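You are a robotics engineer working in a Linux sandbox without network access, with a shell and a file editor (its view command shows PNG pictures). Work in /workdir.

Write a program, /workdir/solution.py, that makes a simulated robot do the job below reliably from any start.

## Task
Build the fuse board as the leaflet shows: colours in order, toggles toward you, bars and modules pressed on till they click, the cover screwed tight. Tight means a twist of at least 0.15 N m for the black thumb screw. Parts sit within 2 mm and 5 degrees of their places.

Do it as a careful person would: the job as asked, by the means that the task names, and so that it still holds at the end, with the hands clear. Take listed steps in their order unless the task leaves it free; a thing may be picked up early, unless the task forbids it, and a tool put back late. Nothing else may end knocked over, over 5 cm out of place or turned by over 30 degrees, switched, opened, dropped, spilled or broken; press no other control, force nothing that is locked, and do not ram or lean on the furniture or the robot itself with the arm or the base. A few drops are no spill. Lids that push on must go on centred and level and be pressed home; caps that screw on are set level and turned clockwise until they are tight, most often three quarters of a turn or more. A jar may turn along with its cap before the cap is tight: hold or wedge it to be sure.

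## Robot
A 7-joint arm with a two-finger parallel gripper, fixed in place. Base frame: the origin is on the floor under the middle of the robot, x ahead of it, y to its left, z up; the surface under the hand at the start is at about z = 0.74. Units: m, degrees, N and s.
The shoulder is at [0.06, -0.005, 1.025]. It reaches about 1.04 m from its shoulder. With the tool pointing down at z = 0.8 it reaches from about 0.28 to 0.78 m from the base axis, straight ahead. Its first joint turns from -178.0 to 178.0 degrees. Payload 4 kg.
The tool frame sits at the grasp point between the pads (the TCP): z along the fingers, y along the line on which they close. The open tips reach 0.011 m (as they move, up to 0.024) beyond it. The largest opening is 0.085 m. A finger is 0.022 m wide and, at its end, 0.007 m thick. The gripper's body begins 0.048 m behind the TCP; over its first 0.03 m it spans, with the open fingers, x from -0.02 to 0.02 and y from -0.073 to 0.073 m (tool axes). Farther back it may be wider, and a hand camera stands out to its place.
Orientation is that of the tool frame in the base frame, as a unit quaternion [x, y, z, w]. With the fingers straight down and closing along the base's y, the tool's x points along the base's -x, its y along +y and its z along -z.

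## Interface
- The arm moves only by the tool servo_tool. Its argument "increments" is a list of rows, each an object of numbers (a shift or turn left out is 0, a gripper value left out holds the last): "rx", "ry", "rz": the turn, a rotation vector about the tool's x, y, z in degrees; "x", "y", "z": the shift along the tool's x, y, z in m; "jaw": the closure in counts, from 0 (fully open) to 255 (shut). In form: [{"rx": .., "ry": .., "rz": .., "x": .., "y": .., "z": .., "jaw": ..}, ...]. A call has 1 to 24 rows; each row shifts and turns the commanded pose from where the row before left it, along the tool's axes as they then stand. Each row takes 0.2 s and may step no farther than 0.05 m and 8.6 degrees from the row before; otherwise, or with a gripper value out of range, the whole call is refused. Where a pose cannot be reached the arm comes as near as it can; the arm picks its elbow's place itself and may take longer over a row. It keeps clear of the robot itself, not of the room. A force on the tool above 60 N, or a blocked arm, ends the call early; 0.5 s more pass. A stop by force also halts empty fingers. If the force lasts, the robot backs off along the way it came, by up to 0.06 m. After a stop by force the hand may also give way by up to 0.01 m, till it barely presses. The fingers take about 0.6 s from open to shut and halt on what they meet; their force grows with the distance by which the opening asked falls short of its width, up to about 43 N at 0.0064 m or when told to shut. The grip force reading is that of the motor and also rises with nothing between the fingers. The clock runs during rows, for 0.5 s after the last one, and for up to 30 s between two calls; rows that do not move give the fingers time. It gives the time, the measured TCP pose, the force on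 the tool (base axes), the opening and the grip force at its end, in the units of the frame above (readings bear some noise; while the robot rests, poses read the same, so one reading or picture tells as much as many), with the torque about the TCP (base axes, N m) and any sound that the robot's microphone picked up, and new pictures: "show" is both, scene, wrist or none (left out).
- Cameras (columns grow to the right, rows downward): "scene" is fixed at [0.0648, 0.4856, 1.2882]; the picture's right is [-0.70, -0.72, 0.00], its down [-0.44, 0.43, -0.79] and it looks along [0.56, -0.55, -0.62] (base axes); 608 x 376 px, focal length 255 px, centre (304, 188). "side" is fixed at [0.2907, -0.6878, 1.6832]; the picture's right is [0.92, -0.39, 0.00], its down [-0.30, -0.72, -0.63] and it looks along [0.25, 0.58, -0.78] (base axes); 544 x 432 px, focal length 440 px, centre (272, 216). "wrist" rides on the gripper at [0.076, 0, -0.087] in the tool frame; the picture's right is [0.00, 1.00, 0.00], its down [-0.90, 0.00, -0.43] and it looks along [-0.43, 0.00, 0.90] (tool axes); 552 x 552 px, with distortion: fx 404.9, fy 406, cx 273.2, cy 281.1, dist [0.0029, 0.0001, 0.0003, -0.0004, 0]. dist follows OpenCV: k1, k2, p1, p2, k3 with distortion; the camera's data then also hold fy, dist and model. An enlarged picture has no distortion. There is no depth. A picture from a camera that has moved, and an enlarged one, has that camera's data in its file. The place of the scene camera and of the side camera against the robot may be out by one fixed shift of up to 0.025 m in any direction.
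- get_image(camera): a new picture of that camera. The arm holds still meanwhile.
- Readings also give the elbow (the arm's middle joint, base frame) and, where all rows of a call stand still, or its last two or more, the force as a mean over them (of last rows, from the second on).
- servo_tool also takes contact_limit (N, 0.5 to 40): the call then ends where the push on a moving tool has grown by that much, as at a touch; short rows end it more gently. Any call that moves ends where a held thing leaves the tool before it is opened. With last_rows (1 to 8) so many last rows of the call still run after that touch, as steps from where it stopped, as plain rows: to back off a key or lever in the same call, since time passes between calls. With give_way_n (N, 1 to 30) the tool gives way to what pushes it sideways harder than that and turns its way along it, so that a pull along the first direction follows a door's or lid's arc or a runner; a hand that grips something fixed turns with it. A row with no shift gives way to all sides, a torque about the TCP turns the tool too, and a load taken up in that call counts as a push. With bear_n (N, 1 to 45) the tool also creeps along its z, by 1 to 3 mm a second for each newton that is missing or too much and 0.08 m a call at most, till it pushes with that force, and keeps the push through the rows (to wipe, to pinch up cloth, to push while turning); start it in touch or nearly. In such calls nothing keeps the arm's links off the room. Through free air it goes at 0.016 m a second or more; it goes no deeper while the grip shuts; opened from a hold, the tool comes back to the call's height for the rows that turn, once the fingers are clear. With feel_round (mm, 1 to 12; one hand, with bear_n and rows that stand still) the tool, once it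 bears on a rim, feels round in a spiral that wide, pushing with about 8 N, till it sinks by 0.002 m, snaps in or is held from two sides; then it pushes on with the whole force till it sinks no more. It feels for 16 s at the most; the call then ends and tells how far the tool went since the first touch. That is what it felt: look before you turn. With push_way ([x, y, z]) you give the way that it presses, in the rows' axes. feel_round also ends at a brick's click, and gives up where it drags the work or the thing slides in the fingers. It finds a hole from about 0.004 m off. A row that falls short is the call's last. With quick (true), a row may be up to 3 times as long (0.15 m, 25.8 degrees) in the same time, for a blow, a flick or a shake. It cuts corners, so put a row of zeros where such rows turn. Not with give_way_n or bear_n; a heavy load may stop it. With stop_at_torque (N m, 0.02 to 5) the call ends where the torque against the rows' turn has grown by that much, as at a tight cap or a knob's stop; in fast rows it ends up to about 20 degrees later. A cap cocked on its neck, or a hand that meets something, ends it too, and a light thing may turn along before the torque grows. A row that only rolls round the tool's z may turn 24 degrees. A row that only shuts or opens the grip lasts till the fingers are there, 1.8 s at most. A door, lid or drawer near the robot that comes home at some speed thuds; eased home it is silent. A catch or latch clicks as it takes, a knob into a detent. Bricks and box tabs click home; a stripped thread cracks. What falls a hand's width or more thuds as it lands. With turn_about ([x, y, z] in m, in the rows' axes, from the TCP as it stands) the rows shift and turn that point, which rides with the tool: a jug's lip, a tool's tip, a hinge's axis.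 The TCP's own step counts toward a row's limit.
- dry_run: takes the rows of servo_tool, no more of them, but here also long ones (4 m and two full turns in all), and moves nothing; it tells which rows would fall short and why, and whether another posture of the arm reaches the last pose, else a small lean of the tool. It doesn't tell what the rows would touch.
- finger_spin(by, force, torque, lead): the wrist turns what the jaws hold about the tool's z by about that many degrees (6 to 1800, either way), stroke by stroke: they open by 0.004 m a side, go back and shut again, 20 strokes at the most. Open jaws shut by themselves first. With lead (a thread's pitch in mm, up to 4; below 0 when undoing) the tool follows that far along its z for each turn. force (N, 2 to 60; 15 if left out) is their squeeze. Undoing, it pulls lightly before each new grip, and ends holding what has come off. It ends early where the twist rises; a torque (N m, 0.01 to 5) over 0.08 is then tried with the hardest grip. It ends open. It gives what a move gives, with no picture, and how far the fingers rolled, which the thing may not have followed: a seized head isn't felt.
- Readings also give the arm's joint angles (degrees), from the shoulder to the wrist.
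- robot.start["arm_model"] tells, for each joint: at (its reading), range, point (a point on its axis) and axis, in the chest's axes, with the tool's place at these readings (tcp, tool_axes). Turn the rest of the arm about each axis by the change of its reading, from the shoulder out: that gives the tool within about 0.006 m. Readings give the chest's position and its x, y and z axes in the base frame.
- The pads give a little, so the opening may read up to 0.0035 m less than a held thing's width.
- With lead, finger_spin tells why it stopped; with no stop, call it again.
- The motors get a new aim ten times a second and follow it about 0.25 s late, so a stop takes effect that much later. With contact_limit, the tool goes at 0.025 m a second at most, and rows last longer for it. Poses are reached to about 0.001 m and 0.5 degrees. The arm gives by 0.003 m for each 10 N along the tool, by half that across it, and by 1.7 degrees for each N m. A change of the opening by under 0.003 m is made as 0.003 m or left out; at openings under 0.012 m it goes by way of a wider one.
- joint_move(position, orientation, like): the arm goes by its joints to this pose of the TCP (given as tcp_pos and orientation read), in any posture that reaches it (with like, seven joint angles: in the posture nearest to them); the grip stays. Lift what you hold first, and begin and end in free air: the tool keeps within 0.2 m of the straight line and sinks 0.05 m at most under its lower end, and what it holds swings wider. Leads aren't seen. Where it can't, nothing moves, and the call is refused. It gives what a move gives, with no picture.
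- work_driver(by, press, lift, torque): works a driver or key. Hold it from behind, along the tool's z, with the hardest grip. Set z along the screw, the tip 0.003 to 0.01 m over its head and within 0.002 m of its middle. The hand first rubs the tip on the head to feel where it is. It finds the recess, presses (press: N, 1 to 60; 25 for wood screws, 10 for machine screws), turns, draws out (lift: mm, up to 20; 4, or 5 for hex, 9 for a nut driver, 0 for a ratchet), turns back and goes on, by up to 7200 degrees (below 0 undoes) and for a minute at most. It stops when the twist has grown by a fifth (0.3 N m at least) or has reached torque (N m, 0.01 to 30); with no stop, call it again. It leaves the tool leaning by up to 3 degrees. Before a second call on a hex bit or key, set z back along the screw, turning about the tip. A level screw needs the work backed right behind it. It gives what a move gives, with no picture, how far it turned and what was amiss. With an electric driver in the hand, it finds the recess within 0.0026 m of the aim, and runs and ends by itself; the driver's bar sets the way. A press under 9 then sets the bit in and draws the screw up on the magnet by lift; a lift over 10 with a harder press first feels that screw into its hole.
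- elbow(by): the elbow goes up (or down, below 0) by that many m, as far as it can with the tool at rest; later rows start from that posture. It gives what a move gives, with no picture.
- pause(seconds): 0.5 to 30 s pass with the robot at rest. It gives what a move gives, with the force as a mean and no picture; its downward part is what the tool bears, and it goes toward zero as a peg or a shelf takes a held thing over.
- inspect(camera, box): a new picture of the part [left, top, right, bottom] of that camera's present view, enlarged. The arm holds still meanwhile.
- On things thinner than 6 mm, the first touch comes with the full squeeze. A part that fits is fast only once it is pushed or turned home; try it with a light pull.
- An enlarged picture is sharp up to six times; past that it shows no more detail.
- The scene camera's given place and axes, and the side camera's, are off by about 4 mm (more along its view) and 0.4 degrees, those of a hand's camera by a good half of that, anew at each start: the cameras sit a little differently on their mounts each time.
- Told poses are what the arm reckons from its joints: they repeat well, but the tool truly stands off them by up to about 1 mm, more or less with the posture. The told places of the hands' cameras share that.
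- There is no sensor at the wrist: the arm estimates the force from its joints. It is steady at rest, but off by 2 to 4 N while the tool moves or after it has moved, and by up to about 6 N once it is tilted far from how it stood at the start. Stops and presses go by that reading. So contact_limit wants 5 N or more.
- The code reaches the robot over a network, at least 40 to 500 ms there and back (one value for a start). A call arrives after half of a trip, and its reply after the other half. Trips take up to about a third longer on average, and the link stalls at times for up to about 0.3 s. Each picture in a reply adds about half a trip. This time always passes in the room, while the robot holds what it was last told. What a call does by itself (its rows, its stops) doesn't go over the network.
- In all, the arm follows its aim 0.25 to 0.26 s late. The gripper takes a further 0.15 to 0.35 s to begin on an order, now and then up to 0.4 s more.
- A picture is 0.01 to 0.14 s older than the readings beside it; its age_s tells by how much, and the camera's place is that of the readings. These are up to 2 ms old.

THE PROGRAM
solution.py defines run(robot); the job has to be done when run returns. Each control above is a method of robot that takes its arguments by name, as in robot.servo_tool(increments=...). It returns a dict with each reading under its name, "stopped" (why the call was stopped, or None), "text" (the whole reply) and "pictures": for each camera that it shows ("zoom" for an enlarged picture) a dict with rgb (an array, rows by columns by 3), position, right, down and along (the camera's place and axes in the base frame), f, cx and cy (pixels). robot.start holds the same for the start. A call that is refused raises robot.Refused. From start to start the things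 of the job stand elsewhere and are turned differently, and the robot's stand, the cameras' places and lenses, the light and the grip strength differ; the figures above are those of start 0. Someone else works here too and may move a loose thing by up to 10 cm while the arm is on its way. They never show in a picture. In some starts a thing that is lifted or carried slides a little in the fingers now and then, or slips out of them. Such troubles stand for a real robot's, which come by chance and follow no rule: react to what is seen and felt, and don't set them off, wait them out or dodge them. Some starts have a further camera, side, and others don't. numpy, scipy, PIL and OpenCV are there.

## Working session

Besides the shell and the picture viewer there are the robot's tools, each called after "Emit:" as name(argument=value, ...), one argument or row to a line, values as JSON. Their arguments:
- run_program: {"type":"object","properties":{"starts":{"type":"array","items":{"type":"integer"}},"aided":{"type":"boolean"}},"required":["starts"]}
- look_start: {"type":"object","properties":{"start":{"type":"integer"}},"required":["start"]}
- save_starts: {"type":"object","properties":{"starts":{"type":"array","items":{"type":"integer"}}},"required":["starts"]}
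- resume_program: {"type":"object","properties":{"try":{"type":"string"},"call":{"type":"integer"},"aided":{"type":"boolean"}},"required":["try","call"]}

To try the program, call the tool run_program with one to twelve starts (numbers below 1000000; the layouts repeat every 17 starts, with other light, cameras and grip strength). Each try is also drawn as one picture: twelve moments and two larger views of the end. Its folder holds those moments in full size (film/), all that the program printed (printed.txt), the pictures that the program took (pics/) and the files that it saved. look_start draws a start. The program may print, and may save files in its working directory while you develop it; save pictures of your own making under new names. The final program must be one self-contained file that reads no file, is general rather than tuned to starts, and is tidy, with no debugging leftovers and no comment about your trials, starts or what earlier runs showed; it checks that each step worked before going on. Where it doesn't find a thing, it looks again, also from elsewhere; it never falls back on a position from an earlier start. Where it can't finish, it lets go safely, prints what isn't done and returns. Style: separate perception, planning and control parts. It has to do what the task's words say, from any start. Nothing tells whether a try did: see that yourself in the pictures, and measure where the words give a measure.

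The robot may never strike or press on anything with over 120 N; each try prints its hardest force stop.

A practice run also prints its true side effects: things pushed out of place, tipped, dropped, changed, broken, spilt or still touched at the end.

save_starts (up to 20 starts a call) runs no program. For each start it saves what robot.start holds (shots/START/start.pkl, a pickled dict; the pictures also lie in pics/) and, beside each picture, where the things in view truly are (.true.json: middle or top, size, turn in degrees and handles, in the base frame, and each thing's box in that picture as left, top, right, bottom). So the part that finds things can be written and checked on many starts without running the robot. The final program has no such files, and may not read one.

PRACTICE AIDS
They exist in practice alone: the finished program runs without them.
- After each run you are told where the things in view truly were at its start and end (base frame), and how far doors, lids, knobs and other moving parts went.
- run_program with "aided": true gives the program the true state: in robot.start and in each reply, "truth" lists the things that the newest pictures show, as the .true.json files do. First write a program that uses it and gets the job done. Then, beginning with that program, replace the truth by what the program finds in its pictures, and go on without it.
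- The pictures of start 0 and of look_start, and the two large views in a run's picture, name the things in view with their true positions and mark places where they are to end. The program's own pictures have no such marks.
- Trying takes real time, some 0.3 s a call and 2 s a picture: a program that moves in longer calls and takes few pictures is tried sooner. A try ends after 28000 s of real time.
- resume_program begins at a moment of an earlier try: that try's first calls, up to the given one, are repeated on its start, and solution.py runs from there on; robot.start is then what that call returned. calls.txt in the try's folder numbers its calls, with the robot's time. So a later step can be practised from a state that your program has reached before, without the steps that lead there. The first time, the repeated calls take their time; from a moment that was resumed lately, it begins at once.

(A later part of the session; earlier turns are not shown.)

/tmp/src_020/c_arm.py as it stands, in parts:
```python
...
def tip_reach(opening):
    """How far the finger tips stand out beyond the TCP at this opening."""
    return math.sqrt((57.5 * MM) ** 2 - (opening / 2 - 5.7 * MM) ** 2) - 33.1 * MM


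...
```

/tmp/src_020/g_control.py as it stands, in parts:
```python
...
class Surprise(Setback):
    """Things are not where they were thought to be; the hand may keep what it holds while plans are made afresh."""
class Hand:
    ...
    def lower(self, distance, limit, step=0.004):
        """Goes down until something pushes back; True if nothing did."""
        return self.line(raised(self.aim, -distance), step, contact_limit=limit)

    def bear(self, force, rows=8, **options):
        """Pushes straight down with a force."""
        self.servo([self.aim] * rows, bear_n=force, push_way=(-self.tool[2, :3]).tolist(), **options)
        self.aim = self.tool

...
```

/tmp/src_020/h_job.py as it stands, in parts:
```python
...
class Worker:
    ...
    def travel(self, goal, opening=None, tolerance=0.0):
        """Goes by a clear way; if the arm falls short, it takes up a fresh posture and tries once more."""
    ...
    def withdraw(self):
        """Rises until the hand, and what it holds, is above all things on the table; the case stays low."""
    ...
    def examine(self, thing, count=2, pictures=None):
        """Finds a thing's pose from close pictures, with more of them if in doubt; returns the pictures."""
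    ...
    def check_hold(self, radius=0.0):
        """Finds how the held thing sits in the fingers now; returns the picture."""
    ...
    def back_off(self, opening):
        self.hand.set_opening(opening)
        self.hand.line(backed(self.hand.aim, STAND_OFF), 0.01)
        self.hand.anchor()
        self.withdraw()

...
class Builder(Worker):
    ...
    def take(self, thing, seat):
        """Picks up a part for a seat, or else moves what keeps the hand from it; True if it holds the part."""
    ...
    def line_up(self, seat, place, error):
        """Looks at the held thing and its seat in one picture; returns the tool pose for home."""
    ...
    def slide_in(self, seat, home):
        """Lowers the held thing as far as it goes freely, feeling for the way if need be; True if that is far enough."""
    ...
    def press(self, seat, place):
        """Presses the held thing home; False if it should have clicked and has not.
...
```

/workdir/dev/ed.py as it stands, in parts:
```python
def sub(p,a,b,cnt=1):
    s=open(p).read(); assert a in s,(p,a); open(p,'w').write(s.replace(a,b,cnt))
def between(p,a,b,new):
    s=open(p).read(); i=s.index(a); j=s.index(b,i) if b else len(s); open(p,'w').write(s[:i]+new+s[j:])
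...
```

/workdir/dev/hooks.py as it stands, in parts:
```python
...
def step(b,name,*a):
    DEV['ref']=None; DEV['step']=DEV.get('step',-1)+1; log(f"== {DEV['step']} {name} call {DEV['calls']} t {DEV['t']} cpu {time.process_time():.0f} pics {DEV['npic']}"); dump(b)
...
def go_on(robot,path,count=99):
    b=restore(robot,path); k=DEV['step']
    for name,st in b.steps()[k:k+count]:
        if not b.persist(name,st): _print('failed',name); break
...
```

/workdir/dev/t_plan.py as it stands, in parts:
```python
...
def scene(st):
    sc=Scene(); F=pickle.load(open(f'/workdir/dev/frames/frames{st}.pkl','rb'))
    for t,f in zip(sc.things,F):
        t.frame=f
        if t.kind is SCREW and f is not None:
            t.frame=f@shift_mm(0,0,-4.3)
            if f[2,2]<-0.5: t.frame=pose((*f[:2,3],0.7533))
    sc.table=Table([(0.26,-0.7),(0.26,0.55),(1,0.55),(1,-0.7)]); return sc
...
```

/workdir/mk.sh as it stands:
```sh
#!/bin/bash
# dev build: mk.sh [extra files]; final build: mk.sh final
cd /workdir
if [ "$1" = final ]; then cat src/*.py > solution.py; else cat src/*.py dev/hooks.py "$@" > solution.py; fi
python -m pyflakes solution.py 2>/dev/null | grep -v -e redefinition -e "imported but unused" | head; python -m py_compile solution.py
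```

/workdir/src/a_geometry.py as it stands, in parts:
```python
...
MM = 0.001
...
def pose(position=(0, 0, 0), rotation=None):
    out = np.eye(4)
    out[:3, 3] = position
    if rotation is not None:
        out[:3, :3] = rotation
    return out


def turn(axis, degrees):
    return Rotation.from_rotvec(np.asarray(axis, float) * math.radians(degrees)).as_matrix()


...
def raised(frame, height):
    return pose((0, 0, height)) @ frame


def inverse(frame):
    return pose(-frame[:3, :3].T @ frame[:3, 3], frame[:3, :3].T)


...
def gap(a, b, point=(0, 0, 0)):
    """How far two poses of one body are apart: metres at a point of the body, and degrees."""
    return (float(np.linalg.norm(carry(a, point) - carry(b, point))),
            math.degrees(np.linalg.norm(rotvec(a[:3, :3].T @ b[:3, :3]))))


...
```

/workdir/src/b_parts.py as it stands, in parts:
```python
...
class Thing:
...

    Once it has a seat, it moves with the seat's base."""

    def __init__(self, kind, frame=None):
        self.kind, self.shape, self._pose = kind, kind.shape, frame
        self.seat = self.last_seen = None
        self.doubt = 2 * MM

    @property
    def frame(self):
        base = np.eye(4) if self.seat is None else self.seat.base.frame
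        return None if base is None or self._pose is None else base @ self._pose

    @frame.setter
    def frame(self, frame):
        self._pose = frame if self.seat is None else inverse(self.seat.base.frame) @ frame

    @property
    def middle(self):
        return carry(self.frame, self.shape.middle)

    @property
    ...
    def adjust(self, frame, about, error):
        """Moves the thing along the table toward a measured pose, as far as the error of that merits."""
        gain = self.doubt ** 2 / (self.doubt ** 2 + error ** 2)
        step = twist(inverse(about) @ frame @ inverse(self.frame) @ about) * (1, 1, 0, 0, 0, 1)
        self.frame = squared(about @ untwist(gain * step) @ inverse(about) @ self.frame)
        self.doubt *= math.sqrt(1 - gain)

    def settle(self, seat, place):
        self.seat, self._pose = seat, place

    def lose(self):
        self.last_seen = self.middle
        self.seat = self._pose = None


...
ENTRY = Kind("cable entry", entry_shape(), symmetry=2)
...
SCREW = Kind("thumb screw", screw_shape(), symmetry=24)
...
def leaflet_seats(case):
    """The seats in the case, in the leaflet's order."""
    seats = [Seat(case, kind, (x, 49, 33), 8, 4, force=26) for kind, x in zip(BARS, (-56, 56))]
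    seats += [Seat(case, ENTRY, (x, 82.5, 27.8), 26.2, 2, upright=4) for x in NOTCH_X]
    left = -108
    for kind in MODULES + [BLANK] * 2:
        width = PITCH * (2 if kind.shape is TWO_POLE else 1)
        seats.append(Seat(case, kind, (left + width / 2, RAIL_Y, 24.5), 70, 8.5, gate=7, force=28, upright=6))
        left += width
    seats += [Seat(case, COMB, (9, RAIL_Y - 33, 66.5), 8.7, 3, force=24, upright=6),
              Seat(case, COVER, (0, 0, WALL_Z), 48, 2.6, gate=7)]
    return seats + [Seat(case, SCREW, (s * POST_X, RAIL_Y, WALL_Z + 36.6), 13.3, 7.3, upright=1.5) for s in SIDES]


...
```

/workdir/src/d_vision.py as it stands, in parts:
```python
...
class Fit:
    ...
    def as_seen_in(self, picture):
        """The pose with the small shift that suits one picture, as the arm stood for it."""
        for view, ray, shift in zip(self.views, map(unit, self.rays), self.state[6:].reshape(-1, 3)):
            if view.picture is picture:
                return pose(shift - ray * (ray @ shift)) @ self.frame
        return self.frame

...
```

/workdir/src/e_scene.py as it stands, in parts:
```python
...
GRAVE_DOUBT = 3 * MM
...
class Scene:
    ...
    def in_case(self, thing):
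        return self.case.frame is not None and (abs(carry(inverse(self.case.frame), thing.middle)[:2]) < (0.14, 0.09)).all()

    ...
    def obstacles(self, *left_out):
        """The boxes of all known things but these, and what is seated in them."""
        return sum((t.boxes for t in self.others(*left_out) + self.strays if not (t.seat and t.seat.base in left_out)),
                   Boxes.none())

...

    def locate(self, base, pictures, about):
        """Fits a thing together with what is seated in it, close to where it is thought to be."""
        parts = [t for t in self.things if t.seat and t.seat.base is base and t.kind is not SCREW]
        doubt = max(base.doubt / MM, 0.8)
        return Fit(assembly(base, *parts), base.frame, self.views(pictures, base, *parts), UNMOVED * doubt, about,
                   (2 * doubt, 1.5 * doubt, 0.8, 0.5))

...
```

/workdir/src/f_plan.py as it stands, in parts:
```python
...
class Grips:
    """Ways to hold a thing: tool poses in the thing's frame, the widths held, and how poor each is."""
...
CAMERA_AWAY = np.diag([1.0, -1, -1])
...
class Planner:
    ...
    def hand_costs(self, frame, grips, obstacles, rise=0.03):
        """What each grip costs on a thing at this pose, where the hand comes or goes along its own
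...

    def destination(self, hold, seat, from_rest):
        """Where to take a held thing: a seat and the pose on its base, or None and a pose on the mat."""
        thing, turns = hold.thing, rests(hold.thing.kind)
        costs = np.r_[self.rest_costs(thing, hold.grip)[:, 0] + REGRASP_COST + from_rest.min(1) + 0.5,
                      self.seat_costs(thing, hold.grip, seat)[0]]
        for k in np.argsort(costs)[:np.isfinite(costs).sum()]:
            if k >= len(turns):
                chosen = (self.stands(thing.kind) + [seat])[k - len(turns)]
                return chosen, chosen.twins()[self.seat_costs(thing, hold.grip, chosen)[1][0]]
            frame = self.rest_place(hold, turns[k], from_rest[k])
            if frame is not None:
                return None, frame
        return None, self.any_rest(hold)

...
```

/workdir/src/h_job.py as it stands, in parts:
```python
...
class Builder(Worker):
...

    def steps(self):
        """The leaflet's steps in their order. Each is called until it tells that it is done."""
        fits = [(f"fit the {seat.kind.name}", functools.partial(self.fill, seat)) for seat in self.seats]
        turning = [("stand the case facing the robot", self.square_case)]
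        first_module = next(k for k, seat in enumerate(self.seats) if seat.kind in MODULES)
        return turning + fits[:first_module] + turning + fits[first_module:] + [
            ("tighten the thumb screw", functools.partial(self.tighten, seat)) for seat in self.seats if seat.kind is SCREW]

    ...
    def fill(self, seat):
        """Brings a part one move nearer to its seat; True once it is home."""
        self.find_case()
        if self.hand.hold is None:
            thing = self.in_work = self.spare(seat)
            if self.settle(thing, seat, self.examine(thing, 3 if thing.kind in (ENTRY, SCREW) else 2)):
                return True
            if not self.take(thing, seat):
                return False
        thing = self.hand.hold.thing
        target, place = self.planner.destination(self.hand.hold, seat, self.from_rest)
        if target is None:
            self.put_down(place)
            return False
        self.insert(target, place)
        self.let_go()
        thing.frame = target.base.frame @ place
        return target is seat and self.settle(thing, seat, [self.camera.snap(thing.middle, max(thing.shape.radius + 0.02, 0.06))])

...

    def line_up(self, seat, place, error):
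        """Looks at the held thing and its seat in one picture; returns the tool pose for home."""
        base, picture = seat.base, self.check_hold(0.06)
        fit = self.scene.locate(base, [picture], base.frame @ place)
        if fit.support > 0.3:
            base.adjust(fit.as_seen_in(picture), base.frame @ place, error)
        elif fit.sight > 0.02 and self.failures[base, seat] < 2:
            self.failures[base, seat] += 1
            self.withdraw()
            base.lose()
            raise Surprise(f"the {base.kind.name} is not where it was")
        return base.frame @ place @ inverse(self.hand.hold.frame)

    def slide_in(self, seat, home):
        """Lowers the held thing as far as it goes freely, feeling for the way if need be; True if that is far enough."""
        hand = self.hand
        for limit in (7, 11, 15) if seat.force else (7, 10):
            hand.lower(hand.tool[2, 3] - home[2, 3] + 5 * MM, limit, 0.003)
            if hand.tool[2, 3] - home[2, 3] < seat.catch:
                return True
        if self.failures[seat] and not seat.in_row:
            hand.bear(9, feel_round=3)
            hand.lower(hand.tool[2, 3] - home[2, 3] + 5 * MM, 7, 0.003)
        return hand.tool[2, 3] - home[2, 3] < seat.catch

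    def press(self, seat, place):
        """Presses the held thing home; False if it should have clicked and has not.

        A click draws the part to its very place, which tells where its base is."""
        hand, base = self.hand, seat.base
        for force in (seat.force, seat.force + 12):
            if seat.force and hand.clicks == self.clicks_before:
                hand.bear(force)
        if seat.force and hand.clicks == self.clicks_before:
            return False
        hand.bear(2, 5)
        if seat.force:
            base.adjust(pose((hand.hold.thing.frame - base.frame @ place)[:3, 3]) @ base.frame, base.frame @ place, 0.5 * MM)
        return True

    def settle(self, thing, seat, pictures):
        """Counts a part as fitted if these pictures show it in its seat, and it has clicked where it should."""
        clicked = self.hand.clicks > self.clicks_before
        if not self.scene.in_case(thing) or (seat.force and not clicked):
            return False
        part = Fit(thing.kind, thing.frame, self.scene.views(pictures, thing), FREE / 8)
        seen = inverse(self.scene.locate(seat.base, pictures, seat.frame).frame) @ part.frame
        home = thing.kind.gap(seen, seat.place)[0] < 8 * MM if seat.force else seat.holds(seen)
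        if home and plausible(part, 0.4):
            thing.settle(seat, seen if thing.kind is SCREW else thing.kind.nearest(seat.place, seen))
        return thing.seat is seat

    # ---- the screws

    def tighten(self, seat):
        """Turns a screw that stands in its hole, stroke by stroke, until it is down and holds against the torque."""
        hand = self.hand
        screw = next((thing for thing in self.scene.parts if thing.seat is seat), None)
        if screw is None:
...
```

```bash
cd /workdir; grep -h -E 'bear=(2[0-9]|3[0-9]|4[0-9])|^==' runs/020_start{58,61,62}/log.txt runs/019*/log.txt | awk '/^==/{n=$5" "$6; next} {print n, $0}' | sed -E 's/ +#[0-9]+ [0-9]+s se8//; s/\[ *[0-9.]+ +-?[0-9.]+ +[0-9.]+ *\] e[0-9./]+//' | cut -c1-120 | sort | awk '{k=$1" "$2; c[k]++; if(c[k]<=9) print}'
```

```text
black breaker bear=28  rel[ 0.  -0.7 -0.7] F [-6.9 -0.8 25.7] w45.2   {'heard': 'snap'}
black breaker bear=28  rel[ 0.4 -0.3  0.4] F [-4.3  2.  25.9] w44.8   {'heard': 'snap'}
black breaker bear=28  rel[ 0.5 -0.7  0.2] F [-8.7  1.9 27.3] w45.1   {'heard': 'snap'}
black breaker bear=28  rel[-0.1 -0.4 -0.1] F [-6.6  2.3 27.6] w44.8   {'heard': 'snap'}
black breaker bear=28  rel[-0.2  0.7 -1.3] F [-3.7  1.9 25.8] w44.7   {'heard': 'snap'}
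black breaker bear=28  rel[-0.2  1.9  1. ] F [-4.8 -0.9 26.8] w44.8   {'heard': 'snap'}
black breaker bear=28  rel[-0.3  1.6  0.4] F [-3.4  1.5 28.8] w44.7   {'heard': 'snap'}
black breaker bear=28  rel[-0.7  0.4 -1.1] F [-7.7  0.9 25.4] w44.8   {'heard': 'snap'}
black breaker bear=28  rel[0.3 3.9 3.9] F [-3.3 -2.3 26.4] w45.6   
blank call bear=28  rel[ 0.2  0.3 -2.2] F [-0.4  2.1 25.9] w44.7   
blank call bear=28  rel[ 0.2  0.9 -1.7] F [-3.3  4.2 27.1] w44.6   
blank call bear=28  rel[ 0.3  1.1 -2. ] F [-2.   2.9 27.6] w44.7   
blank call bear=28  rel[ 0.4  1.4 -1.3] F [-7.1  4.7 27.8] w44.6   
blank call bear=28  rel[ 0.8  0.  -1.8] F [-3.9  1.1 26.4] w44.7   {'heard': 'snap'}
blank call bear=28  rel[ 1.1  1.5 -0.1] F [-6.3  2.3 27.6] w44.8   
blank call bear=28  rel[ 1.1 -0.1 -0.7] F [-3.9  3.1 28.3] w44.8   {'heard': 'snap'}
blank call bear=28  rel[ 1.4  0.7 -0.6] F [-3.3  1.6 27.6] w44.7   
blank call bear=28  rel[ 1.4 -1.1 -2.5] F [-11.    3.3  27.1] w44.9   
blue bar bear=26  rel[ 0.2  1.4 -2.7] F [-2.4 -0.4 23.8] w14.0   {'heard': 'snap'}
blue bar bear=26  rel[ 0.2  2.6 -5.9] F [ 2.1  2.2 24.1] w84.1   {'heard': 'snap'}
blue bar bear=26  rel[ 0.3 -1.  -0.6] F [-8.8 -2.7 26.1] w14.0   {'heard': 'snap'}
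blue bar bear=26  rel[-0.1 -0.1 -1. ] F [-6.3  2.  24.1] w14.0   {'heard': 'snap'}
blue bar bear=26  rel[-0.1 -0.8 -0.4] F [-11.    1.7  26.3] w13.9   {'heard': 'snap'}
blue bar bear=26  rel[-0.7  0.1  0.9] F [-9.5  2.8 25.7] w14.1   {'heard': 'snap'}
blue bar bear=26  rel[-0.8  0.1  0.3] F [-6.5  2.7 26.5] w14.0   {'heard': 'snap'}
blue bar bear=26  rel[0.  1.8 0.3] F [-3.5  1.4 24.6] w84.0   {'heard': 'snap'}
blue bar bear=26  rel[0.9 0.6 0.2] F [-7.2 -2.3 24.9] w14.1   {'heard': 'snap'}
blue breaker bear=28  rel[ 0.   0.7 -1.3] F [-4.3  3.5 26.3] w44.7   {'heard': 'snap'}
blue breaker bear=28  rel[-0.1  0.1  0. ] F [-5.1  2.1 25.4] w44.8   {'heard': 'snap'}
blue breaker bear=28  rel[-0.1 -0.6 -1.8] F [-10.6  -0.4  26.3] w44.8   {'heard': 'snap'}
blue breaker bear=28  rel[-0.1 -0.8 -0.3] F [-6.5 -0.4 25.8] w44.8   {'heard': 'snap'}
blue breaker bear=28  rel[-0.3  0.6  0.4] F [-7.1  3.2 26.7] w44.8   {'heard': 'snap'}
blue breaker bear=28  rel[-0.3  1.2  0.4] F [-3.3  0.3 27.1] w44.7   {'heard': 'snap'}
blue breaker bear=28  rel[-0.5 -0.5  0.2] F [-7.2 -0.1 27.4] w45.1   {'heard': 'snap'}
blue breaker bear=28  rel[-0.6  2.1  1. ] F [-5.7  0.2 27.5] w44.8   {'heard': 'snap'}
blue breaker bear=28  rel[-0.7  1.   1. ] F [-2.5  5.2 26.8] w44.6   {'heard': 'snap'}
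comb call bear=24  rel[ 0.3 -0.3 -1. ] F [-5.5  2.3 24.8] w30.0   {'heard': 'snap'}
comb call bear=24  rel[-0.  -3.6 -4.5] F [-7.7  1.4 24.2] w30.1   {'heard': 'snap'}
comb call bear=24  rel[-0.1  0.5  0.4] F [-6.1  1.9 25.3] w29.9   {'heard': 'snap'}
comb call bear=24  rel[-0.5  0.4  0.1] F [-8.4  1.8 23.4] w30.0   {'heard': 'snap'}
comb call bear=24  rel[-0.5  1.2  0.5] F [-1.8  2.7 22.5] w30.0   {'heard': 'snap'}
comb call bear=24  rel[-1.5 -0.9  0.7] F [-4.5  2.4 22.3] w30.0   {'heard': 'snap'}
comb call bear=24  rel[1.1 0.6 0.6] F [-2.7 -1.4 25.2] w29.9   {'heard': 'snap'}
green bar bear=26  rel[ 0.4  1.2 -1.5] F [-6.1 -0.1 24.6] w84.0   {'heard': 'snap'}
green bar bear=26  rel[-0.1  0.5  0.8] F [-4.2  2.6 23.9] w84.0   {'heard': 'snap'}
green bar bear=26  rel[-0.2  1.8 -5.4] F [-3.4  1.5 22.9] w84.0   {'heard': 'snap'}
green bar bear=26  rel[-0.3  0.9 -2.6] F [-6.7  1.7 24.9] w84.0   {'heard': 'snap'}
green bar bear=26  rel[-0.4  1.9 -4.7] F [-2.7 -0.6 21.3] w83.8   {'heard': 'snap'}
green bar bear=26  rel[-0.7  0.3  1. ] F [-6.6  4.8 25.8] w83.9   
green bar bear=26  rel[-0.9  0.1  0.4] F [-5.6  3.4 25.3] w13.9   {'heard': 'snap'}
green bar bear=26  rel[-0.9 -0.5 -1.3] F [-10.8   3.3  25.7] w84.0   
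green bar bear=26  rel[-1.  -0.3 -0.4] F [-5.9  0.  24.8] w84.0   {'heard': 'snap'}
green breaker bear=28  rel[ 0.   0.6 -0.1] F [-7.9  2.3 26.7] w44.8   {'heard': 'snap'}
green breaker bear=28  rel[ 0.2 -0.8 -0.8] F [-7.   1.9 26.8] w45.2   {'heard': 'snap'}
green breaker bear=28  rel[ 0.3  0.4 -0.4] F [-1.   2.2 26.2] w44.7   {'heard': 'snap'}
green breaker bear=28  rel[ 0.3 -0.4  0.5] F [-7.8  2.3 26.3] w44.8   {'heard': 'snap'}
green breaker bear=28  rel[ 2.6 -0.3 -1.9] F [-10.7   3.   25.6] w44.9   
green breaker bear=28  rel[-0.1 -0.5 -0.1] F [-7.6  0.9 28.2] w44.9   {'heard': 'snap'}
green breaker bear=28  rel[-0.8  0.7 -0.5] F [-6.1  1.2 25. ] w44.8   {'heard': 'snap'}
green breaker bear=28  rel[-0.9  1.3  1. ] F [-2.1  4.6 27. ] w44.6   {'heard': 'snap'}
green breaker bear=28  rel[0.2 4.5 2.8] F [-1.2  2.3 25.8] w46.0   
orange breaker bear=28  rel[ 0.7 -0.1  0.5] F [-7.6  2.8 25.6] w44.8   {'heard': 'snap'}
orange breaker bear=28  rel[ 1.3  0.8 -0.2] F [-3.5  2.6 25.4] w44.7   
orange breaker bear=28  rel[ 1.6 -0.1 -1.8] F [-1.6  3.5 25.6] w44.7   
orange breaker bear=28  rel[-0.1 -0.4 -1.2] F [-9.8  3.4 26.3] w45.1   {'heard': 'snap'}
orange breaker bear=28  rel[-0.1 -0.9  0. ] F [-5.8 -2.9 25.5] w45.1   {'heard': 'snap'}
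orange breaker bear=28  rel[-0.2 -0.8 -1.9] F [-9.2  1.4 27.4] w44.8   {'heard': 'snap'}
orange breaker bear=28  rel[-0.3  1.9  0.7] F [-6.8  2.2 28.1] w44.8   {'heard': 'snap'}
orange breaker bear=28  rel[-0.4  0.3  0.1] F [-7.2  0.6 27.6] w44.8   {'heard': 'snap'}
orange breaker bear=28  rel[-0.4  1.1  0.4] F [-4.3  4.4 25.6] w44.7   {'heard': 'snap'}
purple breaker bear=28  rel[ 0.   0.6 -2.1] F [-4.3  1.1 27.7] w44.7   {'heard': 'snap'}
purple breaker bear=28  rel[ 0.2 -0.7  0.4] F [-7.3  1.2 28.6] w44.8   {'heard': 'snap'}
purple breaker bear=28  rel[ 0.4 -0.8  0.1] F [-7.7  5.  27.4] w45.1   {'heard': 'snap'}
purple breaker bear=28  rel[-0.1  1.1  0.3] F [-7.6  0.5 26.5] w44.8   {'heard': 'snap'}
purple breaker bear=28  rel[-0.3  0.9  0.4] F [-6.5 -1.4 27.8] w44.8   {'heard': 'snap'}
purple breaker bear=28  rel[-0.3  1.3  0.7] F [-3.5  3.6 25.5] w44.7   {'heard': 'snap'}
purple breaker bear=28  rel[-0.3 -0.   0.3] F [-7.   3.9 26.9] w44.8   {'heard': 'snap'}
purple breaker bear=28  rel[-0.5  0.  -0.5] F [-7.6  1.4 24.9] w44.8   {'heard': 'snap'}
purple breaker bear=28  rel[-0.6  1.7  0.7] F [-6.7  3.8 26.4] w44.6   {'heard': 'snap'}
red isolator bear=28  rel[ 0.3 -0.6 -0.3] F [-6.6 -0.8 25.7] w35.6   {'heard': 'snap'}
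red isolator bear=28  rel[ 0.9 -1.6  0.2] F [-0.3  3.9 25.3] w35.6   {'heard': 'snap'}
red isolator bear=28  rel[-0.4  0.9  0.3] F [-3.3  1.8 26. ] w44.7   {'heard': 'snap'}
red isolator bear=28  rel[-0.4  1.1  0.1] F [-4.1  2.2 25.1] w44.6   {'heard': 'snap'}
red isolator bear=28  rel[-0.4 -0.6 -0.5] F [-4.4  1.3 25.1] w35.7   {'heard': 'snap'}
red isolator bear=28  rel[-0.9  0.5  0.5] F [-8.8  0.8 26.3] w44.8   {'heard': 'snap'}
red isolator bear=28  rel[-0.9 -1.1 -0.2] F [-7.4  0.7 24.6] w44.9   {'heard': 'snap'}
red isolator bear=28  rel[-1.  -1.2  0.3] F [-6.7  0.8 25.4] w44.8   {'heard': 'snap'}
red isolator bear=28  rel[0.5 1.4 0.7] F [-2.8 -1.9 26.1] w44.8   {'heard': 'snap'}
teal leakage bear=28  rel[ 0.1 -1.1 -0.4] F [-9.4  2.  25.4] w45.1   {'heard': 'snap'}
teal leakage bear=28  rel[ 1.1 -0.2  0.4] F [-2.2  5.2 26. ] w44.8   
teal leakage bear=28  rel[ 2.  -0.1  0.2] F [-4.   2.3 27.4] w44.8   
teal leakage bear=28  rel[ 2.6 -4.2  6. ] F [-9.4 -1.3 25.9] w44.8   
teal leakage bear=28  rel[-0.1  0.9  0.6] F [-1.8  0.4 25.4] w44.7   {'heard': 'snap'}
teal leakage bear=28  rel[-0.2  4.5  4.3] F [-1.7  1.7 25.4] w45.6   
teal leakage bear=28  rel[-0.4 -0.9 -0.4] F [-11.4  -2.9  23.5] w44.8   {'heard': 'snap'}
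teal leakage bear=28  rel[-0.5  1.   0.2] F [-6.5  2.2 25.9] w44.6   {'heard': 'snap'}
teal leakage bear=28  rel[-0.6  0.7  0.7] F [-2.9 -0.9 24.5] w44.7   {'heard': 'snap'}
yellow breaker bear=28  rel[ 0.1 -0.5 -0.1] F [-6.4  1.1 28.6] w45.1   {'heard': 'snap'}
yellow breaker bear=28  rel[ 0.4 -0.  -1.2] F [-7.6  1.8 19.9] w44.9   {'heard': 'snap'}
yellow breaker bear=28  rel[ 0.5 -0.4  0.4] F [-5.4  5.2 26.1] w44.8   {'heard': 'snap'}
yellow breaker bear=28  rel[ 1.5  0.5 -0. ] F [-3.1  0.8 26.1] w45.2   
yellow breaker bear=28  rel[-0.  -0.5 -0.9] F [-9.7 -0.5 25.7] w44.8   {'heard': 'snap'}
yellow breaker bear=28  rel[-0.1  1.7  0.7] F [-4.5  0.1 26.6] w44.6   {'heard': 'snap'}
yellow breaker bear=28  rel[-0.3  0.7  0.6] F [-2.6  1.8 25.8] w44.7   {'heard': 'snap'}
yellow breaker bear=28  rel[-0.4  0.8 -0.1] F [-6.9  2.9 26.6] w44.8   {'heard': 'snap'}
yellow breaker bear=28  rel[0.1 1.5 0.8] F [-6.3 -0.2 27.5] w44.8   {'heard': 'snap'}
```

```bash
cd /workdir; for r in runs/020_start{58,61,62} runs/019*; do echo $r; grep -h -E 'bear=(2[0-9]|3[0-9]|4[0-9])|^==' $r/log.txt | awk '/^==/{n=$5" "$6; next} {print n, $0}' | sed -E 's/ +[0-9]+s se8//; s/\[ *[0-9.]+ +-?[0-9.]+ +[0-9.]+ *\] e[0-9./]+//' | cut -c1-120 | grep -A1 -v snap | grep -v '^--'; done | head -70
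```

```text
runs/020_start58
runs/020_start61
runs/020_start62
runs/019_start35
teal leakage    #374 bear=28  rel[ 2.  -0.1  0.2] F [-4.   2.3 27.4] w44.8   
teal leakage    #375 bear=40  rel[ 3.3 -0.3 -5.8] F [-4.1  3.  34. ] w44.8   
teal leakage    #385 bear=28  rel[2.1 0.  0.3] F [-2.2  1.3 26.8] w44.8   
teal leakage    #386 bear=40  rel[ 2.3 -0.1  0.3] F [-4.1  2.  38.3] w44.8   
teal leakage    #394 bear=28  rel[ 1.1 -0.2  0.4] F [-2.2  5.2 26. ] w44.8   
teal leakage    #395 bear=40  rel[ 1.2 -0.2  0.4] F [-4.3  5.7 37.7] w44.8   
black breaker    #431 bear=28  rel[ 0.4 -0.3  0.4] F [-4.3  2.  25.9] w44.8   {'heard': 'snap'}
runs/019_start36
runs/019_start38
green bar    #143 bear=26  rel[-0.7  0.3  1. ] F [-6.6  4.8 25.8] w83.9   
green bar    #144 bear=38  rel[-0.6 -0.3  0.1] F [-9.3  5.8 38.1] w83.9   {'heard': 'snap'}
black breaker    #410 bear=28  rel[1.2 0.3 0.7] F [-5.4  1.7 28.3] w44.6   
black breaker    #411 bear=40  rel[ 1.1  0.8 -1.2] F [-7.   1.7 37.7] w44.6   
black breaker    #419 bear=28  rel[0.4 1.  4.8] F [-4.3  1.6 25.4] w44.6   
black breaker    #420 bear=40  rel[0.7 1.6 0.7] F [-7.1  2.  38.9] w44.6   
yellow breaker    #466 bear=28  rel[-0.1  1.7  0.7] F [-4.5  0.1 26.6] w44.6   {'heard': 'snap'}
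orange breaker    #519 bear=28  rel[1.1 1.  1.1] F [-5.9  1.4 25.6] w44.6   
orange breaker    #520 bear=40  rel[ 1.4  1.3 -1.7] F [-7.6  2.5 40.4] w44.6   
orange breaker    #528 bear=28  rel[-1.2  1.3  0.8] F [-4.8  5.  28.1] w44.6   {'heard': 'snap'}
blank call    #648 bear=28  rel[ 0.2  0.9 -1.7] F [-3.3  4.2 27.1] w44.6   
blank call    #649 bear=40  rel[-0.1  1.1 -2.4] F [-4.1  6.7 40.5] w44.6   
blank call    #658 bear=28  rel[ 0.4  1.4 -1.3] F [-7.1  4.7 27.8] w44.6   
blank call    #659 bear=40  rel[ 0.7  1.6 -1.4] F [-9.9  5.9 39.6] w44.6   
runs/019_start39
teal leakage    #358 bear=28  rel[ 2.6 -4.2  6. ] F [-9.4 -1.3 25.9] w44.8   
teal leakage    #359 bear=40  rel[ 2.6  0.3 -0.8] F [-5.8 -2.7 38. ] w44.8   {'heard': 'snap'}
black breaker    #395 bear=28  rel[5.1 0.3 1. ] F [-7.6 -2.7 27.1] w44.8   
black breaker    #396 bear=40  rel[ 5.   0.3 -0.4] F [-9.2 -1.  38.8] w45.1   
black breaker    #412 bear=40  rel[-1.6  8.6 29. ] F [-11.5  -1.7  39.9] w0.0   
black breaker    #455 bear=28  rel[-0.2  1.9  1. ] F [-4.8 -0.9 26.8] w44.8   {'heard': 'snap'}
blue breaker    #504 bear=28  rel[0.6 1.2 0.5] F [-6.5 -1.8 28.4] w44.8   
blue breaker    #505 bear=40  rel[0.6 1.2 0. ] F [-8.7 -0.4 38.9] w44.8   
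blue breaker    #513 bear=28  rel[-0.6  2.1  1. ] F [-5.7  0.2 27.5] w44.8   {'heard': 'snap'}
orange breaker    #538 bear=28  rel[0.6 1.6 1. ] F [-5.5 -0.5 25.7] w44.8   
orange breaker    #539 bear=40  rel[0.7 1.7 0.9] F [-9.6 -0.4 38.9] w44.8   
orange breaker    #547 bear=28  rel[-0.3  1.9  0.7] F [-6.8  2.2 28.1] w44.8   {'heard': 'snap'}
blank call    #629 bear=28  rel[ 1.8  0.9 -1.1] F [-2.2 -0.9 13.3] w44.8   
blank call    #630 bear=40  rel[ 2.1  1.2 -2.8] F [-9.7  1.4 39.7] w44.8   
blank call    #639 bear=28  rel[ 1.1  1.5 -0.1] F [-6.3  2.3 27.6] w44.8   
blank call    #640 bear=40  rel[ 1.1  1.5 -0.4] F [-8.1  1.9 38.5] w44.8   
runs/019_start40
yellow breaker    #361 bear=28  rel[ 1.5  0.5 -0. ] F [-3.1  0.8 26.1] w45.2   
yellow breaker    #362 bear=40  rel[ 1.8  0.6 -2. ] F [-5.7 -0.4 40.3] w44.7   
yellow breaker    #371 bear=28  rel[1.4 0.5 0.6] F [-4.  -2.5 26.6] w44.7   
yellow breaker    #372 bear=40  rel[1.5 0.6 0.6] F [-7.3 -2.  39. ] w44.7   
blue breaker    #398 bear=28  rel[ 0.   0.7 -1.3] F [-4.3  3.5 26.3] w44.7   {'heard': 'snap'}
orange breaker    #423 bear=28  rel[ 1.6 -0.1 -1.8] F [-1.6  3.5 25.6] w44.7   
orange breaker    #424 bear=40  rel[ 1.7  0.1 -2. ] F [-5.8  4.7 40.3] w44.7   
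orange breaker    #433 bear=28  rel[1.7 0.4 0.5] F [-3.7  1.6 26.6] w44.7   
orange breaker    #434 bear=40  rel[1.8 0.5 0.3] F [-7.   1.8 39.2] w44.7   
orange breaker    #486 bear=28  rel[ 1.3  0.8 -0.2] F [-3.5  2.6 25.4] w44.7   
orange breaker    #487 bear=40  rel[ 1.5  0.6 -1.9] F [-7.1  3.2 40.6] w44.7   
orange breaker    #495 bear=28  rel[-0.5  0.3  0.2] F [-1.8  3.7 27.1] w44.7   {'heard': 'snap'}
blank call    #585 bear=28  rel[-0.1  0.4 -1.4] F [-1.1  2.5 28.2] w45.2   
blank call    #586 bear=40  rel[ 0.1  0.5 -1.5] F [-3.8  3.5 40.4] w45.2   
blank call    #595 bear=28  rel[ 1.4  0.7 -0.6] F [-3.3  1.6 27.6] w44.7   
blank call    #596 bear=40  rel[ 1.5  0.8 -0.6] F [-6.1  2.8 39.5] w45.2   
blank call    #674 bear=28  rel[ 0.2  0.3 -2.2] F [-0.4  2.1 25.9] w44.7   
blank call    #675 bear=40  rel[ 0.2  0.4 -3.9] F [-4.6  3.3 40.9] w44.7   
blank call    #684 bear=28  rel[ 0.3  1.1 -2. ] F [-2.   2.9 27.6] w44.7   
blank call    #685 bear=40  rel[ 0.2  1.2 -2. ] F [-5.1  3.  39.5] w44.7   
blank call    #744 bear=28  rel[ 0.8  0.  -1.8] F [-3.9  1.1 26.4] w44.7   {'heard': 'snap'}
runs/019_start42
black breaker    #315 bear=28  rel[0.3 3.9 3.9] F [-3.3 -2.3 26.4] w45.6   
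black breaker    #316 bear=40  rel[0.3 5.7 2.5] F [-4.7 -0.8 38.8] w46.0   
black breaker    #324 bear=28  rel[ 0.  -0.7 -0.7] F [-6.9 -0.8 25.7] w45.2   {'heard': 'snap'}
```

```bash
cd /workdir; cat dev/ed.py; cat > /tmp/e1.py <<'EOF'
exec(open('dev/ed.py').read())
sub(H,'''            if self.settle(thing, seat, self.examine(thing, 3 if thing.kind in (ENTRY, SCREW) else 2)):
                return True
            if not self.take(thing, seat):
''','''            if self.settle(thing, seat, self.examine(thing, 3 if thing.kind in (ENTRY, SCREW) else 2)):
                return True
            if self.push_on_top(thing, seat) or not self.take(thing, seat):
''')
between(H,'''    def line_up(self''','''    def slide_in(self''','''    def line_up(self, seat, place, error):
        """Looks at the held thing and its seat in one picture; returns the tool pose for home."""
        base, picture = seat.base, self.check_hold(0.06)
        for doubt, support in ((base.doubt, 0.3), (GRAVE_DOUBT, 0.45)):
            fit = self.scene.locate(base, [picture], base.frame @ place, doubt)
            if fit.support > support:
                base.doubt = doubt
                base.adjust(fit.as_seen_in(picture), base.frame @ place, error)
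                break
        else:
            if fit.sight > 0.02 and self.failures[base, seat] < 2:
                self.failures[base, seat] += 1
                self.withdraw()
                base.lose()
                raise Surprise(f"the {base.kind.name} is not where it was")
        return base.frame @ place @ inverse(self.hand.hold.frame)

''')
between(H,'''    def press(self''','''    def settle(self''','''    def press(self, seat, place):
        """Presses the held thing home; False if it is a part of the row that has not found its place.

        A click draws the part to its very place, which tells where its base is."""
        hand, base = self.hand, seat.base
        for force in (seat.force, seat.force + 12) if seat.in_row else (seat.force,):
            if seat.force and not self.clicked:
                hand.bear(force)
        if seat.in_row and not self.clicked:
            return False
        hand.bear(2, 5)
        offset = (hand.hold.thing.frame - base.frame @ place)[:3, 3]
        if seat.force and self.clicked and abs(offset[2]) < 2.5 * MM:
            base.adjust(pose(offset) @ base.frame, base.frame @ place, 0.5 * MM)
        return True

    def push_on_top(self, thing, seat):
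        """Presses on a part that stands in its holes but has not clicked, with shut fingers; False if that cannot help."""
        distance, angle = thing.kind.gap(thing.frame, seat.frame)
        if seat.in_row or not seat.force or self.clicked or distance > 7 * MM or angle > 8 or self.failures[thing, seat] > 2:
            return False
        tool = self.planner.fingertips_on(thing)
        if tool is None:
            return False
        self.failures[thing, seat] += 1
        self.travel(raised(tool, 0.015), 0.0)
        self.hand.lower(0.025, 7, 0.003)
        self.hand.bear(seat.force + 12)
        self.hand.bear(2, 3)
        self.back_off(0.0)
        return True

''')
sub(H,'''        clicked = self.hand.clicks > self.clicks_before
        if not self.scene.in_case(thing) or (seat.force and not clicked):''','''        if not self.scene.in_case(thing) or (seat.force and not self.clicked):''')
sub(H,'''self.scene.locate(seat.base, pictures, seat.frame).frame''','''self.scene.locate(seat.base, pictures, seat.frame, seat.base.doubt).frame''')
sub(H,'''    def steps(self):''','''    @property
    def clicked(self):
        """Whether a click has been heard in the present step."""
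        return self.hand.clicks > self.clicks_before

    def steps(self):''')
sub(E,'''    def locate(self, base, pictures, about):''','''    def locate(self, base, pictures, about, doubt):''')
sub(E,'''max(base.doubt / MM, 0.8)''','''max(doubt / MM, 0.8)''')
sub(B,'''66.5), 8.7, 3, force=24''','''66.5), 8.7, 4.5, force=24''')
sub(F,'''    def destination(self''','''    def fingertips_on(self, thing):
        """The tool pose in which the shut fingers stand upright on top of a thing, or None."""
        top = thing.shape.corners[:, 2].max() + tip_reach(0)
        asides, yaws = np.array(list(itertools.product(range(-6, 7, 3), range(0, 360, 30)))).T
        frames = [pose((0, aside * MM, top), turn(Z, yaw) @ CAMERA_AWAY) for aside, yaw in zip(asides, yaws)]
        touches = Grips(frames, np.zeros(len(frames)), abs(asides) / 6)
        costs = touches.costs + self.hand_costs(thing.frame, touches, self.router.obstacles(thing))
        return thing.frame @ frames[costs.argmin()] if np.isfinite(costs).any() else None

    def destination(self''')
EOF
python /tmp/e1.py
cat > dev/x30.py <<'EOF'
def main(robot): go_on(robot,'/workdir/runs/020_start53/state96.pkl',2)
EOF
./mk.sh dev/x30.py; grep -n -E '^ *9[4-7]' runs/020_start53/calls.txt | cut -c1-100
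```

```text
def sub(p,a,b,cnt=1):
    s=open(p).read(); assert a in s,(p,a); open(p,'w').write(s.replace(a,b,cnt))
def between(p,a,b,new):
    s=open(p).read(); i=s.index(a); j=s.index(b,i) if b else len(s); open(p,'w').write(s[:i]+new+s[j:])
G,B,A,V,E,F,C,H=['/workdir/src/'+n+'.py' for n in 'a_geometry b_parts c_arm d_vision e_scene f_plan g_control h_job'.split()]
94:94 209.4 s servo_tool
95:95 211.6 s servo_tool
96:96 211.7 s inspect
97:97 218.1 s servo_tool
```

Emit:
resume_program(
  try="runs/020_start53",
  call=96,
)

```text
start 53: the program ran to its end; ended at 406 s after 101 calls; force stops 0; side effects: none; picture: runs/021_start53/film.png
truly, at the start (base frame, m): fuse board case middle [0.561, -0.016, 0.784], turned -4.0 degrees; black cable entry middle [0.554, -0.237, 0.762], turned -90.0 degrees; black cable entry middle [0.554, -0.301, 0.762], turned -90.0 degrees; black cable entry middle [0.52, -0.177, 0.753], turned 21.0 degrees; black cable entry middle [0.492, -0.492, 0.753], turned 132.0 degrees; white fuse board cover middle [0.684, -0.333, 0.776], turned -90.0 degrees; red isolator module middle [0.784, 0.43, 0.764], turned 0.0 degrees; teal leakage module middle [0.718, 0.324, 0.789], turned -90.0 degrees; black breaker module middle [0.604, 0.363, 0.789], turned -90.0 degrees; yellow breaker module middle [0.604, 0.222, 0.789], turned -90.0 degrees; blue breaker module middle [0.604, 0.269, 0.789], turned -90.0 degrees; orange breaker module middle [0.604, 0.175, 0.789], turned -90.0 degrees; purple breaker module middle [0.604, 0.41, 0.789], turned -90.0 degrees; green breaker module middle [0.604, 0.316, 0.789], turned -90.0 degrees; grey blank module middle [0.718, 0.256, 0.785], turned -90.0 degrees; grey blank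 module middle [0.767, 0.151, 0.758], turned -48.0 degrees
truly, at the end (base frame, m): fuse board case middle [0.564, -0.01, 0.784], turned -89.0 degrees; black cable entry middle [0.554, -0.237, 0.762], turned -90.0 degrees; black cable entry middle [0.554, -0.301, 0.762], turned -90.0 degrees; black cable entry middle [0.52, -0.177, 0.753], turned 21.0 degrees; black cable entry middle [0.645, 0.081, 0.781], turned 91.0 degrees; white fuse board cover middle [0.684, -0.333, 0.776], turned -90.0 degrees; red isolator module middle [0.784, 0.43, 0.764], turned 0.0 degrees; teal leakage module middle [0.718, 0.324, 0.789], turned -90.0 degrees; black breaker module middle [0.604, 0.363, 0.789], turned -90.0 degrees; yellow breaker module middle [0.604, 0.222, 0.789], turned -90.0 degrees; blue breaker module middle [0.604, 0.269, 0.789], turned -90.0 degrees; orange breaker module middle [0.604, 0.175, 0.789], turned -90.0 degrees; purple breaker module middle [0.604, 0.41, 0.789], turned -90.0 degrees; green breaker module middle [0.604, 0.316, 0.789], turned -90.0 degrees; grey blank module middle [0.718, 0.256, 0.785], turned -90.0 degrees; grey blank module middle [0.767, 0.151, 0.758], turned -48.0 degrees
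```

```bash
cd /workdir; grep -n -E -A22 'line_up' runs/021_start53/log.txt | cut -c1-170 | head -42
```

```text
43: line_up lean29 sight0.12 agr0.25 sup0.66 case [569.8  -9.6 -90. ] doubt0.4
44-   #136 290s se1 cont=8.0 [608.1 -65.6 804.7] e0.6/0.5 rel[-0.1 -0.2 16.8] F [ 0.7 -1.  -1.9] w84.0   
45-   #137 291s se1 cont=8.0 [608.4 -65.5 802.6] e0.4/0.2 rel[-0.2  0.1 14.7] F [ 0.1 -0.9 -0.2] w84.0   
46-   #138 292s se1 cont=8.0 [608.7 -65.6 799.4] e0.6/0.3 rel[-0.1  0.4 11.5] F [ 1.1 -1.  -1. ] w84.0   
47-   #139 293s se1 cont=8.0 [608.3 -65.5 797.1] e0.7/0.4 rel[-0.2 -0.   9.2] F [ 0.  -1.4 -1.3] w84.0   
48-   #140 294s se5 cont=7 [609.8 -65.8 789.4] e6.7/0.8 rel[0.1 1.5 1.5] F [ 3.8 -1.4  0.3] w84.0  TOUCH 
49-   #141 297s se8 bear=26 [610.9 -66.2 782.3] e7.2/0.4 rel[ 0.5  2.6 -5.6] F [-0.5  3.3 21.9] w87.2   {'heard': 'snap'}
50-   #142 298s se5 bear=2 [606.7 -66.9 782.5] e4.2/1.2 rel[ 1.2 -1.6 -5.4] F [-1.6 -3.7 -5.7] w87.2   
51-   #143 300s se1  [605.7 -63.8 782.8] e3.3/0.6 rel[-1.9 -2.6 -5.1] F [-2.9  1.8  1.6] w85.7 q[ -22   43  -19  115  -53  -10 -113]  {'heard': 'pop'}
52-   #144 301s se4  [590.6 -66.1 812.2] e1.4/0.9 rel[  0.4 -17.7  24.3] F [ 0.3 -1.  -2.1] w85.2 q[ -23   38  -17  118  -55   -6 -113]  {'heard': 'snap'}
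53-   #145 304s se9  [590.8 -67.4 871.3] e1.6/0.9 rel[  1.7 -17.5  83.4] F [ 0.8  0.2 -1.9] w85.2 q[  -4   28    8  116  -54   11 -118]  
54- glance 146 False sight1.00 agr0.59 sup0.27 sight0.13 agr0.24 sup0.12
55-   #147 307s se12  [598.1 -62.2 880.3] e1.1/0.8 rel[ -3.5 -10.2  92.4] F [ 0.6 -1.7 -2.5] w85.2 q[   1   32   16  100  -26   36 -101]  
56-   #149 312s se19  [643.1 -60.8 880.3] e1.4/1.1 rel[-4.9 34.8 92.4] F [ 0.3 -0.4 -1.1] w85.2 q[ -6  61   3  40  -3  97 -42]  
57-   #150 312s se1  [641.5 -60.8 880.2] e0.6/0.5 rel[-4.9 33.2 92.3] F [ 0.3 -1.  -1. ] w85.2 q[ -5  61   3  39  -3  98 -42]  
58- refine green bar [148, 151] [618.8 -65.6 772.7  90.    0.   -0. ] -> [613.9 -64.8 772.   90.8   0.    0.2] sight2.0 agr0.82 new0.69 sup0.71 mk0.95
59- glance 151 True sight2.00 agr0.82 sup0.71 sight0.48 agr0.48 sup0.18
60-== 4 fit the cable entry call 151 t 312.5 cpu 5 pics 13
61-   #152 319s se24  [ 469.3 -491.4  866.9] e2.6/0.3  F [ 1.8 -1.1  0.4] w85.2 q[-59  54   1  58 -21  70 -25]  
62-   #153 320s se3  [ 469.5 -490.8  838.4] e2.6/0.2  F [0.4 0.  1.5] w85.2 q[-59  56   1  59 -22  67 -24]  
63-   #154 321s se1  [ 467.4 -490.5  836.1] e0.5/0.3  F [ 0.5  0.1 -1. ] w85.2 q[-59  55   1  60 -22  66 -24]  
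64-   #156 325s se16  [ 506.3 -462.1  832.2] e1.2/0.1  F [ 1.8 -1.8 -1.3] w85.2 q[-32  63  12  45  12  80  -6]  
65-   #158 330s se24  [ 482.7 -463.6  834.1] e1.0/0.3  F [ 0.8 -0.6 -0.6] w85.2 q[-41  44  -6  92  52  33  77]  
--
94: line_up lean1 sight0.16 agr0.31 sup0.66 case [563.6 -10.7 -88.6] doubt0.5
95-   #188 394s se1 cont=8.0 [643.5  81.5 845.6] e0.4/0.3 rel[-0.1 -0.3 35.7] F [ 1.6 -1.3  0.6] w13.9   
96-   #189 395s se1 cont=8.0 [643.5  81.4 842. ] e0.5/0.4 rel[-0.  -0.3 32.1] F [ 0.8 -1.1  1.1] w13.9   
97-   #190 395s se1 cont=8.0 [643.5  81.5 839.6] e0.6/0.5 rel[-0.1 -0.3 29.7] F [ 1.  -1.2  1.1] w13.9   
98-   #191 396s se1 cont=8.0 [643.9  81.5 837.5] e0.2/0.6 rel[-0.1  0.1 27.6] F [ 3.1 -1.3 -0.3] w13.9   
99-   #192 399s se11 cont=7 [644.3  81.7 810.4] e5.6/0.6 rel[-0.3  0.5  0.5] F [ 0.2 -0.1  1.3] w13.9  TOUCH 
100-   #193 400s se5 bear=2 [644.4  81.7 810.4] e0.1/0.1 rel[-0.3  0.6  0.5] F [-0.4  1.1  1.2] w13.9   
101-   #194 402s se1  [644.4  80.8 810.2] e0.9/0.0 rel[0.6 0.6 0.3] F [-0.1 -1.2 -0.4] w19.2 q[ 14  50  11  74  -9  56 -90]  
102-   #195 403s se4  [644.1  81.3 845.5] e0.8/0.1 rel[ 0.1  0.3 35.6] F [-0.2 -1.6 -1.1] w19.2 q[ 14  48  11  72  -9  60 -91]  
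103-   #196 406s se8  [643.8  81.  867.1] e1.4/0.0 rel[ 0.4  0.  57.2] F [ 1.  -1.1 -2. ] w19.2 q[ 14  46  11  70  -8  63 -91]  
104- holds True [-0.   0.1  1.1 -0.1  0.6  0. ]
105- glance 197 True sight0.94 agr0.67 sup0.58 sight0.18 agr0.36 sup0.64
106-END calls 197 t 405.5 cpu 14 pics 27 MB 167
```

```bash
cd /workdir; cat runs/*/log.txt | grep -o -E "'heard': [^}]*" | sort | uniq -c | sort -rn | head -20; grep -l "'pop'" runs/*/log.txt
```

```text
    149 'heard': 'snap'
      4 'heard': 'thud'
      2 'heard': 'pop'
runs/020_start64/log.txt
runs/021_start53/log.txt
```

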